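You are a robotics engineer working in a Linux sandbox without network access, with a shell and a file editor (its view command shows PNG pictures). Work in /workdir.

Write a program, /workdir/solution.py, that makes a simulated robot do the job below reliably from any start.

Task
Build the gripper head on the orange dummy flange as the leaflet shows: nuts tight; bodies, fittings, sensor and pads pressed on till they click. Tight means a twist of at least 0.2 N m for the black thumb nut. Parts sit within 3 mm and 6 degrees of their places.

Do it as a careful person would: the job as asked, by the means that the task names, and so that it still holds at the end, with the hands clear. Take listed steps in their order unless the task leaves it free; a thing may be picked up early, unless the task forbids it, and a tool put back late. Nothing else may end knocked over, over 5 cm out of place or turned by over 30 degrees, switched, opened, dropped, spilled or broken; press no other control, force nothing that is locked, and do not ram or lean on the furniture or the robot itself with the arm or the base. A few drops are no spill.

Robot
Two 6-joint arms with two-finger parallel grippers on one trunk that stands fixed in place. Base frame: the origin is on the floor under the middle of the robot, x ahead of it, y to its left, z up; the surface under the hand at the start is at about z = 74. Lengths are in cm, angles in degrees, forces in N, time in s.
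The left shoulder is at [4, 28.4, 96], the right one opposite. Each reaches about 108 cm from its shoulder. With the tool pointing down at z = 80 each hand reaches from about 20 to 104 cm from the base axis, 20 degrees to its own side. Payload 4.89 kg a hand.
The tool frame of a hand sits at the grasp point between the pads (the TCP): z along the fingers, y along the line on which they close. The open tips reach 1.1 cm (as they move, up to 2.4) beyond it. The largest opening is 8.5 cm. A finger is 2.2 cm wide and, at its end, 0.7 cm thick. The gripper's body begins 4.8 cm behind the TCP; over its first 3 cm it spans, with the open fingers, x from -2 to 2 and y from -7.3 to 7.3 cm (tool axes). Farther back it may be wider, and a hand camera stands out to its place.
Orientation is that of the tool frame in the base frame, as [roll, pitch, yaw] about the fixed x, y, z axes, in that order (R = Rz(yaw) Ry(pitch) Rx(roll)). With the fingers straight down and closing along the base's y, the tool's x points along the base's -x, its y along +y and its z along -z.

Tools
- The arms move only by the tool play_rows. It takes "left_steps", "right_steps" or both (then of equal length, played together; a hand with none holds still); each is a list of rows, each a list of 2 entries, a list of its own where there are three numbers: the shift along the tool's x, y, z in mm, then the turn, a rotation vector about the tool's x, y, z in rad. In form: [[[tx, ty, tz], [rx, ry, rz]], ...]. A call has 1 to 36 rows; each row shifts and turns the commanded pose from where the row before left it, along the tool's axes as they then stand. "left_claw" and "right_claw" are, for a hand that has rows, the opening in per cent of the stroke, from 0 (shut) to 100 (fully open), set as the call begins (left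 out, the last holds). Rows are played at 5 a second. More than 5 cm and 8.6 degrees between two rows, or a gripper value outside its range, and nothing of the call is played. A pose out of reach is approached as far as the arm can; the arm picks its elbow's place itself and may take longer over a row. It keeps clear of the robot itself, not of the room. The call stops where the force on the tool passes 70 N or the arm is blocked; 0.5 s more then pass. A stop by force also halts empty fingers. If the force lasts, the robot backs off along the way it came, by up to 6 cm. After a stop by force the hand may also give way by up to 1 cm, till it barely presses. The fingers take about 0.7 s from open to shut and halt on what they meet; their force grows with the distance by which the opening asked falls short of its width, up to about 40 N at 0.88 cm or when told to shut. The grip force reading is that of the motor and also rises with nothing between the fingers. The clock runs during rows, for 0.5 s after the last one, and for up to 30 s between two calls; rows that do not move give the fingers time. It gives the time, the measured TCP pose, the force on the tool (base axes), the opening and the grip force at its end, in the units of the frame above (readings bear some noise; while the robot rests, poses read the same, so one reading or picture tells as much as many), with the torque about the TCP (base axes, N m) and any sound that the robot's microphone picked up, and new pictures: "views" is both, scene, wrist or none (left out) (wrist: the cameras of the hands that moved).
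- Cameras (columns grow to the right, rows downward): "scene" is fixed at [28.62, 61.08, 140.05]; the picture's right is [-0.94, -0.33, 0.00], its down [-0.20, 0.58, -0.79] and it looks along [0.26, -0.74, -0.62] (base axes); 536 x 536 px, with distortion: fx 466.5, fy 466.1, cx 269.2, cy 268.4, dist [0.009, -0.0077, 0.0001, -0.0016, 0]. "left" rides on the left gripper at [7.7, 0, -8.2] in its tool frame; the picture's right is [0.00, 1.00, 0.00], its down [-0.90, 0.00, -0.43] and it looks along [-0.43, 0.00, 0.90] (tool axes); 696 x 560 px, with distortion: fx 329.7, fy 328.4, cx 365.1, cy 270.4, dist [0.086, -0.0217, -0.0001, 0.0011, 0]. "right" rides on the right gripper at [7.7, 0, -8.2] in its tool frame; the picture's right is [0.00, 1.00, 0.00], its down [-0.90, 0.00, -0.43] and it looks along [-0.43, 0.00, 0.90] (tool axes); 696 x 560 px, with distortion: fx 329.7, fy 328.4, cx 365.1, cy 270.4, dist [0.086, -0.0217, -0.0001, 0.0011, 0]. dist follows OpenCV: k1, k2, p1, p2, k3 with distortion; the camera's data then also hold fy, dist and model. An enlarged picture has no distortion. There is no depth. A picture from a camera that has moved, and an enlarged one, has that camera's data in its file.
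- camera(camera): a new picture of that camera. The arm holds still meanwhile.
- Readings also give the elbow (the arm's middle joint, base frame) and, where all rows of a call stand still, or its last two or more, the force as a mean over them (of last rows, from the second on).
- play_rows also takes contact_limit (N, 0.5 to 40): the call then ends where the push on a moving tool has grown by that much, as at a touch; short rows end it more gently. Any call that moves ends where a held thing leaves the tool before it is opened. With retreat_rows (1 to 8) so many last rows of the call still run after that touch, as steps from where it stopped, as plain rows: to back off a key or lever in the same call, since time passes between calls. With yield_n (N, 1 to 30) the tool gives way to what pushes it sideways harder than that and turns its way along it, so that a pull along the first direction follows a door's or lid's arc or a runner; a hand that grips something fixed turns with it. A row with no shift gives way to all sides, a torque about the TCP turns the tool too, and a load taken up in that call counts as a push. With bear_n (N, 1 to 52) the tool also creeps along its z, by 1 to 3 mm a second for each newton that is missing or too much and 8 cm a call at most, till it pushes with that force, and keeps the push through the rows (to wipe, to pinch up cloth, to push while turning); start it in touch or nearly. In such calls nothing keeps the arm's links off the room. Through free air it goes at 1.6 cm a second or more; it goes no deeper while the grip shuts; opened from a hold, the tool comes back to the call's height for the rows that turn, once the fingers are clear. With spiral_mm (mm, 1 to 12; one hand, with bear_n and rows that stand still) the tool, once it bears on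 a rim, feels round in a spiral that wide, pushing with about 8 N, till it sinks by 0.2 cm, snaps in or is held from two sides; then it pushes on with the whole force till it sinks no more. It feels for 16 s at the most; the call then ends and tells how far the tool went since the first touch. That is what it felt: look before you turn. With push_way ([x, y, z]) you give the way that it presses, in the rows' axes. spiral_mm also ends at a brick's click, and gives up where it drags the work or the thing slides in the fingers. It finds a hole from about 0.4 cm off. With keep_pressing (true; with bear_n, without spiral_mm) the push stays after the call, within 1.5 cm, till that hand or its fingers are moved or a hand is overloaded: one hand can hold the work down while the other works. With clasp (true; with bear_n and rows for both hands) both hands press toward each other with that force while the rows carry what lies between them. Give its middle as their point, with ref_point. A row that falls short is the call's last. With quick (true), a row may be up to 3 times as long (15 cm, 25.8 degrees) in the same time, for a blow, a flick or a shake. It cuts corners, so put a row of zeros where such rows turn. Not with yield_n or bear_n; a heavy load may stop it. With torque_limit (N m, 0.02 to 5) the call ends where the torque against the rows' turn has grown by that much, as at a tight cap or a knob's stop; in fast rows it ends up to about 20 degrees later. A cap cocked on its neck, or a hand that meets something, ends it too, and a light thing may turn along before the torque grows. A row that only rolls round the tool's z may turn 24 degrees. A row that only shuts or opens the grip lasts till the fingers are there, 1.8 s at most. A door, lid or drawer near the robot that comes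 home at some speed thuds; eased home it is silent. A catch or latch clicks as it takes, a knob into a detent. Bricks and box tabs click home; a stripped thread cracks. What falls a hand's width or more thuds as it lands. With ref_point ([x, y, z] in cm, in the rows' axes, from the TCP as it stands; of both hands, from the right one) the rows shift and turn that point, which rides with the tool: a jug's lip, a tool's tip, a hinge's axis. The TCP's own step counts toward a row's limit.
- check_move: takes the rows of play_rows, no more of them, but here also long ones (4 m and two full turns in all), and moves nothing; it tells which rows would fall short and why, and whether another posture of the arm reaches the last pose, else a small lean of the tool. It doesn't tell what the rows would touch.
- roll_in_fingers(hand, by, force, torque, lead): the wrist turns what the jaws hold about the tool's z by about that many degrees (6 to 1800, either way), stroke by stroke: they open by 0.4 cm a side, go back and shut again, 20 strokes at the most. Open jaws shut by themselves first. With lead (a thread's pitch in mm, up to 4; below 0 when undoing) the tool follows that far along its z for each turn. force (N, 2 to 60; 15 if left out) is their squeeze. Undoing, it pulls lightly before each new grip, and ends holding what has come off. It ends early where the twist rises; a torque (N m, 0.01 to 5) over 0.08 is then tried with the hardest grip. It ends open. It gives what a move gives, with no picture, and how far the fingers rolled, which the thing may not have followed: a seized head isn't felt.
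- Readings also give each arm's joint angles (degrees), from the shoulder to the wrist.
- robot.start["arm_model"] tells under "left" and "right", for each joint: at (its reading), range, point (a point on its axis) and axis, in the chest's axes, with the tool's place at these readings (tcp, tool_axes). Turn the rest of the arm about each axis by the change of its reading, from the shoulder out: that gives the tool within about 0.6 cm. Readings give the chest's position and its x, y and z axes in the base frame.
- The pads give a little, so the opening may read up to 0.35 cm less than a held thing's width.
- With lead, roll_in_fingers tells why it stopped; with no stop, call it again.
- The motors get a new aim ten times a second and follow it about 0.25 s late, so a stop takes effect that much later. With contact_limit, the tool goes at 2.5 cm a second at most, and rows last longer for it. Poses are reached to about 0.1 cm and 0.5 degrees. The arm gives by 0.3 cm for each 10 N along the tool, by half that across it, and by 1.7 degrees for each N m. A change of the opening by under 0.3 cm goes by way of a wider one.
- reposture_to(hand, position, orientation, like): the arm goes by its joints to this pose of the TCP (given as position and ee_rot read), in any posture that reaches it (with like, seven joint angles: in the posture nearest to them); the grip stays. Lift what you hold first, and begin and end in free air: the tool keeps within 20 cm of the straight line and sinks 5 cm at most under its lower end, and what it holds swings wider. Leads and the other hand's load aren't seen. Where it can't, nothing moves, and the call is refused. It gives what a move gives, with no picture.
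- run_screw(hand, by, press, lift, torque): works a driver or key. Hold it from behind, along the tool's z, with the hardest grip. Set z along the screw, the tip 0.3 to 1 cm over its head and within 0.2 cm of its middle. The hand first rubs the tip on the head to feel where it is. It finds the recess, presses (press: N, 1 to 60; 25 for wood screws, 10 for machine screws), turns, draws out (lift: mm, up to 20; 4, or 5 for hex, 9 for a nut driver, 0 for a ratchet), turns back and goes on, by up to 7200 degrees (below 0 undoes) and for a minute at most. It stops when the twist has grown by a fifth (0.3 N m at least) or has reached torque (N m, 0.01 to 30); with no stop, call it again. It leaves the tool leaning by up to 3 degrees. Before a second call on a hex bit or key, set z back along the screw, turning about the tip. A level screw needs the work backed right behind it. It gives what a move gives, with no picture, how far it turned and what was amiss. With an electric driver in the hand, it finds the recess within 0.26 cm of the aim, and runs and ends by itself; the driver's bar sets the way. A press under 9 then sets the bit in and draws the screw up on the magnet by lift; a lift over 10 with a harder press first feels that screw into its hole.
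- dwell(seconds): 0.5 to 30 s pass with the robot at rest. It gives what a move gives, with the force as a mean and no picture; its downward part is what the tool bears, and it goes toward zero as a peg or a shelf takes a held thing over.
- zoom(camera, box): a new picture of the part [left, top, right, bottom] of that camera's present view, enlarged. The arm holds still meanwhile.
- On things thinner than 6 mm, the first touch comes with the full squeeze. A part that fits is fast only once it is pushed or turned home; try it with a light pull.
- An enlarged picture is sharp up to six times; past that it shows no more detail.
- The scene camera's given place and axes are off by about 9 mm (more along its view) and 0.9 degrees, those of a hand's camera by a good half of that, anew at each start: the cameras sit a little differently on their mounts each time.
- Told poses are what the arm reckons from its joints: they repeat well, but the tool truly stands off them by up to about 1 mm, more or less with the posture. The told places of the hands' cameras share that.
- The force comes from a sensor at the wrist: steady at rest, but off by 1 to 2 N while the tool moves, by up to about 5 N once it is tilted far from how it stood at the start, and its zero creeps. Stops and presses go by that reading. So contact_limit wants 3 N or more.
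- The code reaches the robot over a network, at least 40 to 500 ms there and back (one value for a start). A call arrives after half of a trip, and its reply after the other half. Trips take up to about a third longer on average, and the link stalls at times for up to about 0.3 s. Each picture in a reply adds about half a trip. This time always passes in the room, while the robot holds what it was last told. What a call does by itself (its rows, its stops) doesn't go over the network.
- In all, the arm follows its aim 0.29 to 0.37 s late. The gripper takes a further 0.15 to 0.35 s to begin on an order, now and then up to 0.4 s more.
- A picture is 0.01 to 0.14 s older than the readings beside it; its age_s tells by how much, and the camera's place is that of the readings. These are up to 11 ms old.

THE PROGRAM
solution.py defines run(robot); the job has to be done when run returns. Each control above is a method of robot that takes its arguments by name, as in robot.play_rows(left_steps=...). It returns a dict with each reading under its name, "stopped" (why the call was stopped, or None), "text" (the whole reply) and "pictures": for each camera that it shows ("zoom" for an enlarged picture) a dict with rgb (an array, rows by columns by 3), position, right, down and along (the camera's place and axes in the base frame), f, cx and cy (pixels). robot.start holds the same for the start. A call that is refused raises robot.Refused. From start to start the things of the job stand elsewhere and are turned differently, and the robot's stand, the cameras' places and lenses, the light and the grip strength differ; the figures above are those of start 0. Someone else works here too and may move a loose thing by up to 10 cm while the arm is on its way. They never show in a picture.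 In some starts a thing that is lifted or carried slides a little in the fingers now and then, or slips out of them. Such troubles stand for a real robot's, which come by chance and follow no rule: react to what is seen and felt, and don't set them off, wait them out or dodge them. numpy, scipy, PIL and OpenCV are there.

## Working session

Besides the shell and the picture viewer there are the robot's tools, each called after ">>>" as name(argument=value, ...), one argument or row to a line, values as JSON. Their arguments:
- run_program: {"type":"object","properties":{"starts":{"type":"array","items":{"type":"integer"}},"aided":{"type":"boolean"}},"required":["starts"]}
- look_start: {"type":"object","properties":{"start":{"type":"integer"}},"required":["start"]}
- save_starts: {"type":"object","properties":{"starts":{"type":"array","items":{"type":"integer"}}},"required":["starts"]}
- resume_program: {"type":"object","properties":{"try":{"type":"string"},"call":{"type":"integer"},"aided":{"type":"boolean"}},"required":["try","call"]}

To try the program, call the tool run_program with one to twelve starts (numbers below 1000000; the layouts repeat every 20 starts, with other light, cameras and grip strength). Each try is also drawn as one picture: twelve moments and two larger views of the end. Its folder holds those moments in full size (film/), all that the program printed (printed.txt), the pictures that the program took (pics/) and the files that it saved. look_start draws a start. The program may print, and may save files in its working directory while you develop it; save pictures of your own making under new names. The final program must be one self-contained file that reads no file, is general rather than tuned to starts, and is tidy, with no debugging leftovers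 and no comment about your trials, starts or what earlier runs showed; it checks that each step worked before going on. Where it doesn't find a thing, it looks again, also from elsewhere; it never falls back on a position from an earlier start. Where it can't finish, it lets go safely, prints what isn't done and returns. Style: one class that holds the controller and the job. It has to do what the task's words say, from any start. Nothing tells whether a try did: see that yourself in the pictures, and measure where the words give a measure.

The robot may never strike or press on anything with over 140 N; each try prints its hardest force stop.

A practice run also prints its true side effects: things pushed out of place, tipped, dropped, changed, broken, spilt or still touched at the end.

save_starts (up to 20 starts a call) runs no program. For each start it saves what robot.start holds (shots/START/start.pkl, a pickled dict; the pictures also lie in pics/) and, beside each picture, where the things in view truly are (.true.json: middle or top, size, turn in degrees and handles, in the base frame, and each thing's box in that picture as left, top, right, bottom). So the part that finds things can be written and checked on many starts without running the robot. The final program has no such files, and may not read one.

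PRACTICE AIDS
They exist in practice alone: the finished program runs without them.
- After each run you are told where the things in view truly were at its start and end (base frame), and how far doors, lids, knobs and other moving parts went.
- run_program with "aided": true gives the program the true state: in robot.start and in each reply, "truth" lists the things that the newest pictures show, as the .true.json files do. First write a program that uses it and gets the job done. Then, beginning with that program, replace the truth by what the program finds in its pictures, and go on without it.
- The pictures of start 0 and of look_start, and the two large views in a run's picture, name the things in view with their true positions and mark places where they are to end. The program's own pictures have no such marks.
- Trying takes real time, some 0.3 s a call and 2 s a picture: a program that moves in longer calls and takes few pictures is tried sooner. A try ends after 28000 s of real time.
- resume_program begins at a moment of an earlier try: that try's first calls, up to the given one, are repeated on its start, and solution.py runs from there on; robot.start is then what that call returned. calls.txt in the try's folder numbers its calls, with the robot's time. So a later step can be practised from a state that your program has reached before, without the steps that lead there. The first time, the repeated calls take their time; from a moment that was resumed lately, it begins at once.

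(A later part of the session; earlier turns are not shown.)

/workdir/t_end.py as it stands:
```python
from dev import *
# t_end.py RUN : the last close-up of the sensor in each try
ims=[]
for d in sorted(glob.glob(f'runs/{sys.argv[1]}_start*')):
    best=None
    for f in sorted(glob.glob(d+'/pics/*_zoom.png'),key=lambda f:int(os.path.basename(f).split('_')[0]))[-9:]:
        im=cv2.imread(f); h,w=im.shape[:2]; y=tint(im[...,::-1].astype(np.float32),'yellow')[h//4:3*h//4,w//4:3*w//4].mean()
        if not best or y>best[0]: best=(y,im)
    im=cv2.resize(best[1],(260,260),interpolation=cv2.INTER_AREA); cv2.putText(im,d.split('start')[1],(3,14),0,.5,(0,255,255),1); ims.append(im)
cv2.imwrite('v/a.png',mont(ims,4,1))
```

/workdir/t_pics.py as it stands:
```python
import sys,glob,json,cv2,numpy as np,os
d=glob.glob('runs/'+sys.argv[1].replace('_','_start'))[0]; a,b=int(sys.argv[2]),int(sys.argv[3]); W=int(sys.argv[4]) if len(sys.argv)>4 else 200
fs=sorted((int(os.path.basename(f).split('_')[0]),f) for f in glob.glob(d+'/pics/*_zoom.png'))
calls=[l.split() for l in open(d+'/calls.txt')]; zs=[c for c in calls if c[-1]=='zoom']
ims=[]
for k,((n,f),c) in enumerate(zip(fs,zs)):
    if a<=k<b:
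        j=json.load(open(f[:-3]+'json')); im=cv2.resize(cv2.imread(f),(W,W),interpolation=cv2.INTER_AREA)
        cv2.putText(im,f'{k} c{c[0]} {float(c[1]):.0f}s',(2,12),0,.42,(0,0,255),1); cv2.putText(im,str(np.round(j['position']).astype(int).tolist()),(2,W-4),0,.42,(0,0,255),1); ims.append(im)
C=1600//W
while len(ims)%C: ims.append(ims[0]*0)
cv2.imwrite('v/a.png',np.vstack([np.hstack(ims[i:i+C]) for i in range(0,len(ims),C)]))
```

```bash
cd /workdir; for d in runs/041*; do echo -n "$d $(grep -c zoom $d/calls.txt): $(cat $d/printed.txt | tr '\n' ' ' | cut -c1-200); "; done; python t_pics.py 041_296 20 212 100 && cp v/a.png v/b.png; python t_pics.py 041_279 20 164 100 && cp v/a.png v/c.png; OMP_NUM_THREADS=1 timeout 300 python t_end.py 041
```

```text
runs/041_start272 123: ; runs/041_start273 125: ; runs/041_start274 120: ; runs/041_start275 110: ; runs/041_start277 118: ; runs/041_start278 107: ; runs/041_start279 160: ; runs/041_start283 112: ; runs/041_start289 128: ; runs/041_start290 120: ; runs/041_start291 123: ; runs/041_start296 200: ; 
```

View /workdir/v/a.png

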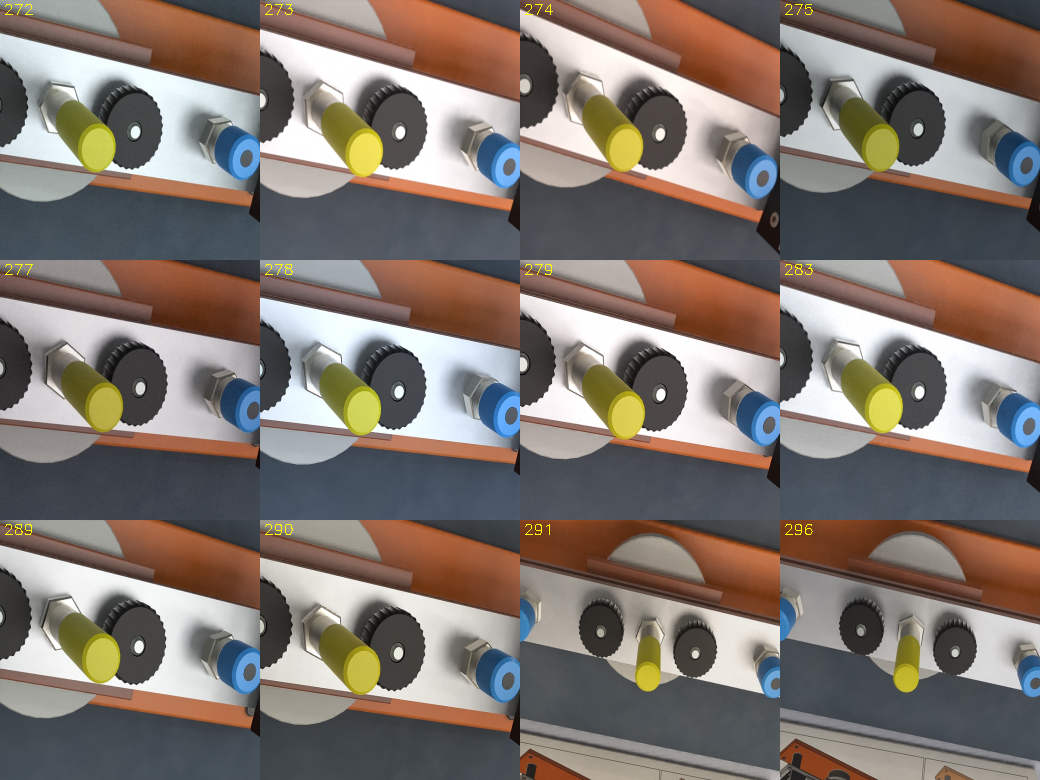

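View /workdir/v/b.png

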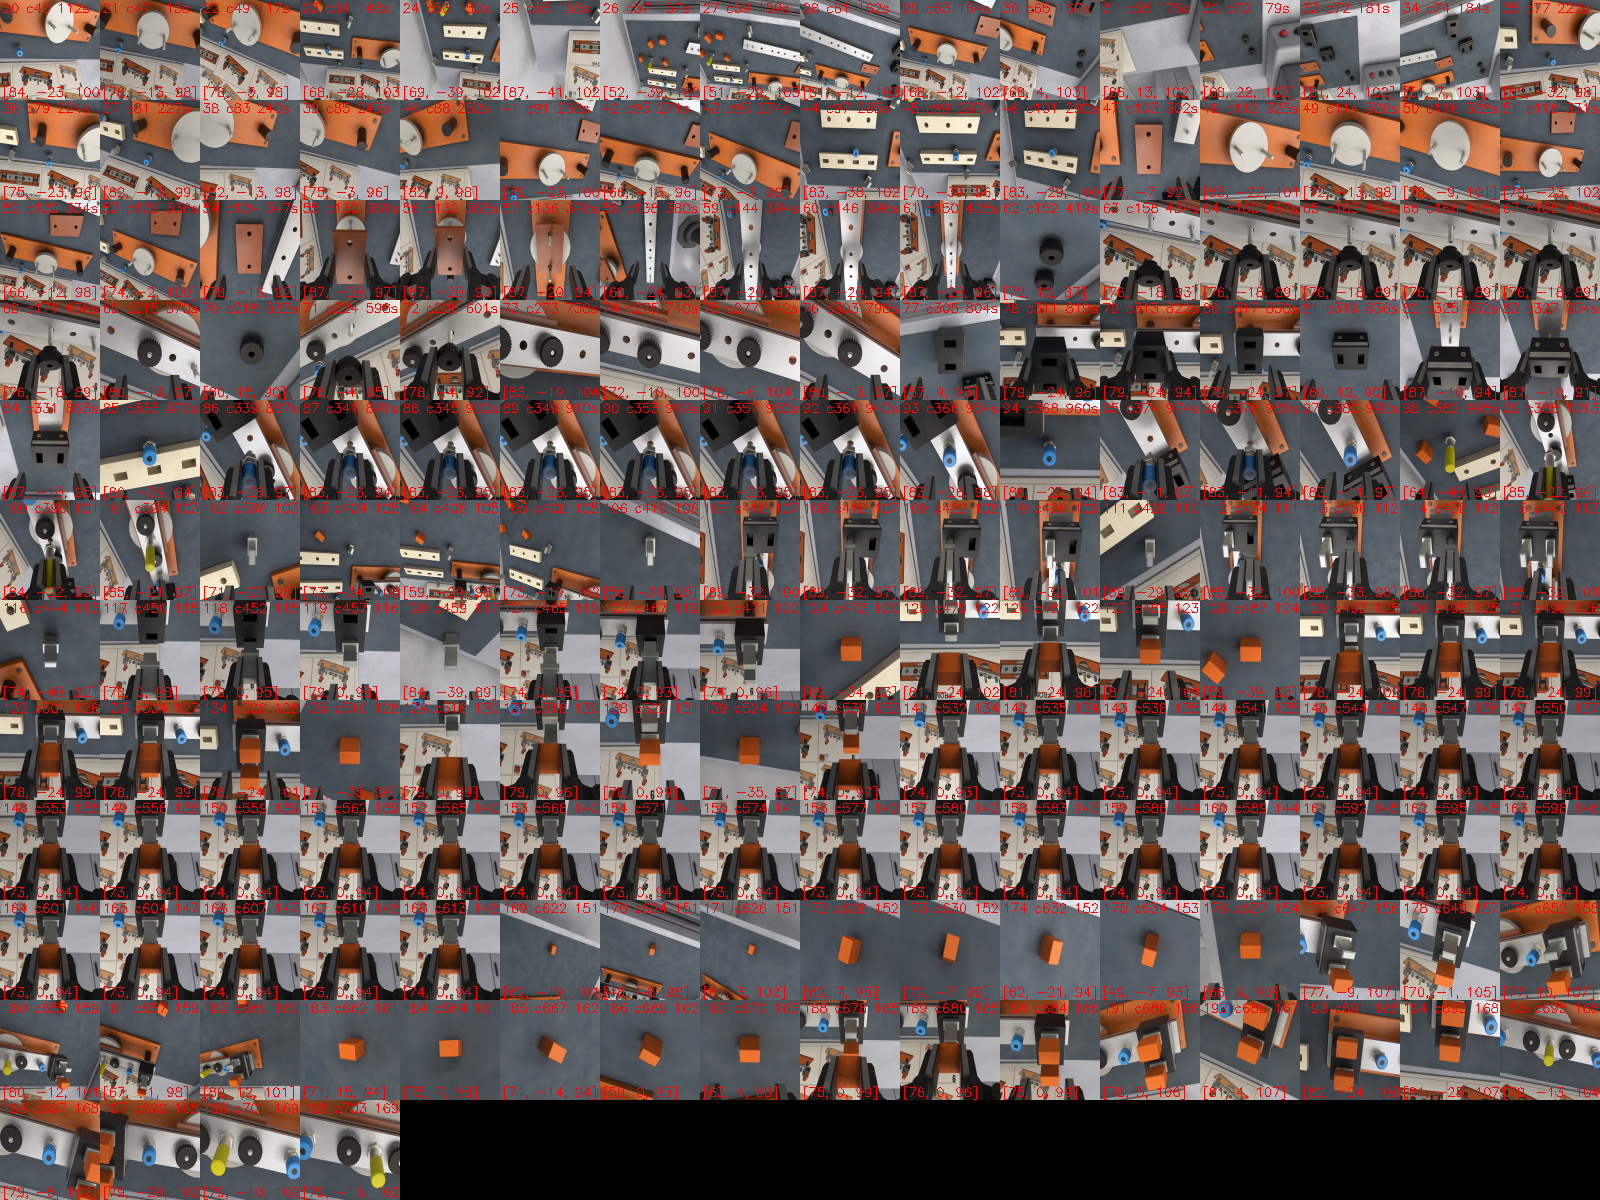

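View /workdir/v/c.png

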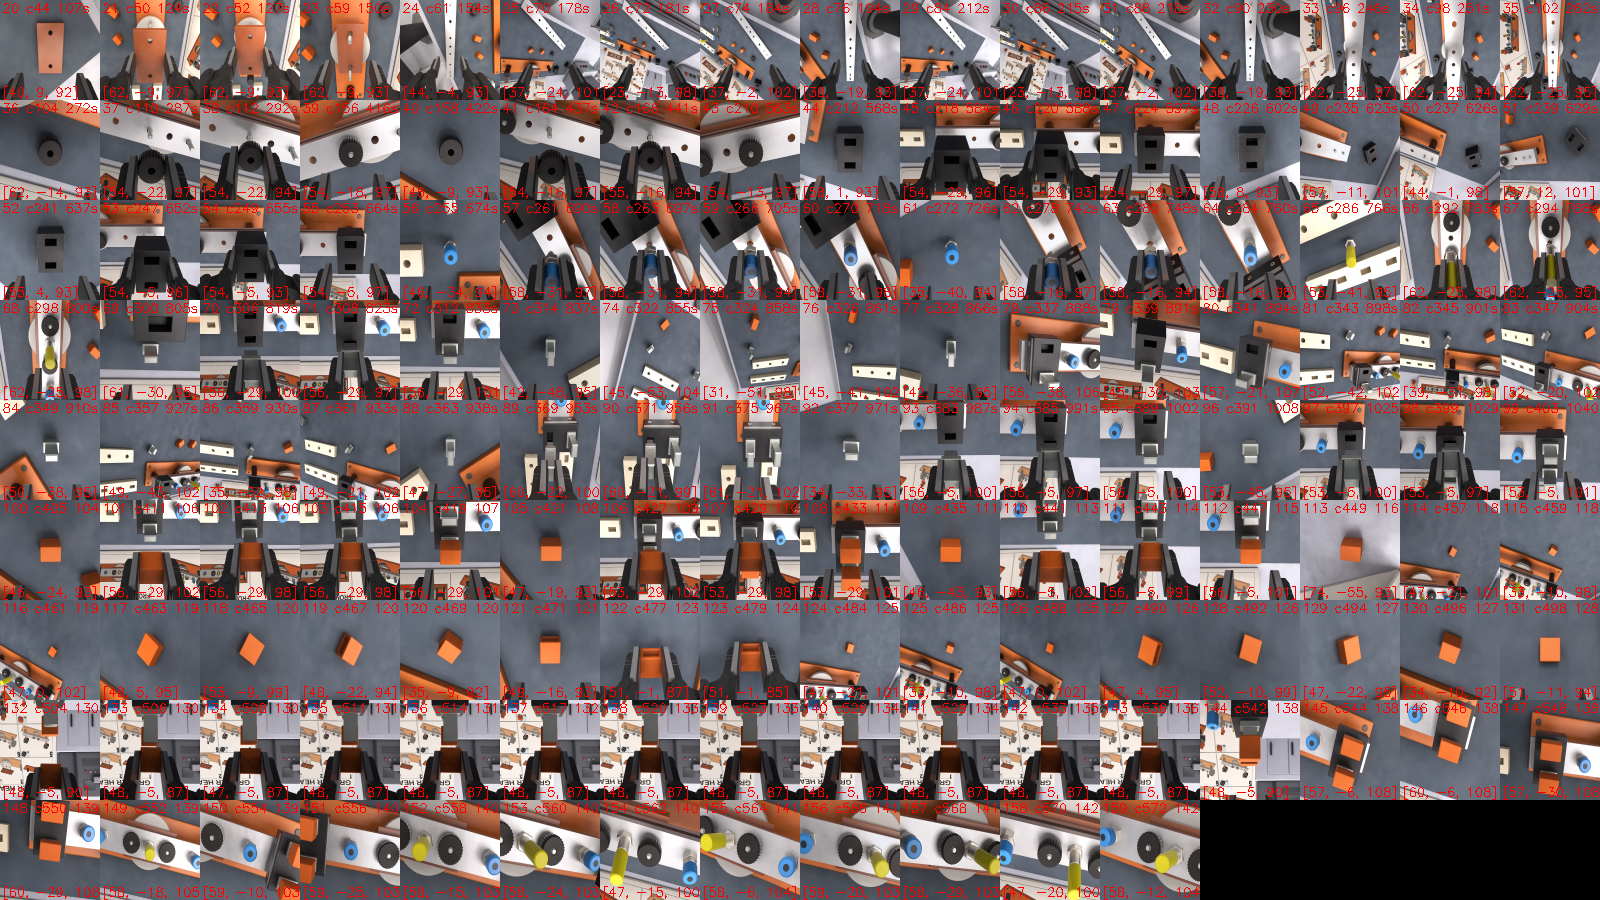

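```bash
cd /workdir && cmp solution.py final_039.py && cmp solution.py runs/041_start296/solution.py && echo "final file in place"; awk 'length>120' solution.py | wc -l; grep -nE "open\(|pickle|truth|\bP\(|NOTE\(|PLAN\(|DEBUG|TODO|self\.goal" solution.py; grep -nE "^(import|from|class) " solution.py; head -14 solution.py; tail -26 solution.py
```

```text
final file in place
0
7:import functools
8:import itertools
9:import re
10:from collections import Counter
11:from types import SimpleNamespace as Record
13:import cv2
14:import numpy as np
15:from scipy.spatial.transform import Rotation
1215:class Setback(Exception):
1219:class Impasse(Setback):
1223:class GripperHeadJob:
"""Builds the gripper head on the dummy flange, in the order of the leaflet.

Every thing is known by its shape.  The hand cameras are calibrated on the flange, the parts are found by
matching their edges in the pictures, and each part is measured again in the fingers before it is put on.
Lengths are in cm, angles in degrees and poses are 4 x 4 matrices in the base frame.
"""
import functools
import itertools
import re
from collections import Counter
from types import SimpleNamespace as Record

import cv2
import numpy as np
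            for self.hand in (self.hand, HANDS[self.hand == "left"]):
                self.travel(self.rests[self.hand], STROKE)

    def run(self):
        try:
            self.find_bench()
            self.choose_rests()
            self.survey()
            if self.missing():
                self.search(apply(self.bench, [7, 0, 0]))
            for seat in self.seats:
                self.build(seat, self.advance)
                self.close_catches()
            self.check_over()
            self.close_catches()
        except Setback as setback:
            left = ", ".join(seat.kind for seat in self.open_seats())
            print(f"Stopped because {setback}.  Not mounted: {left or 'nothing'}.")
        finally:
            self.park()
        if self.unheard:
            print(f"{self.unheard} of the parts sit in their places but were not heard to click.")


def run(robot):
    GripperHeadJob(robot).run()
```

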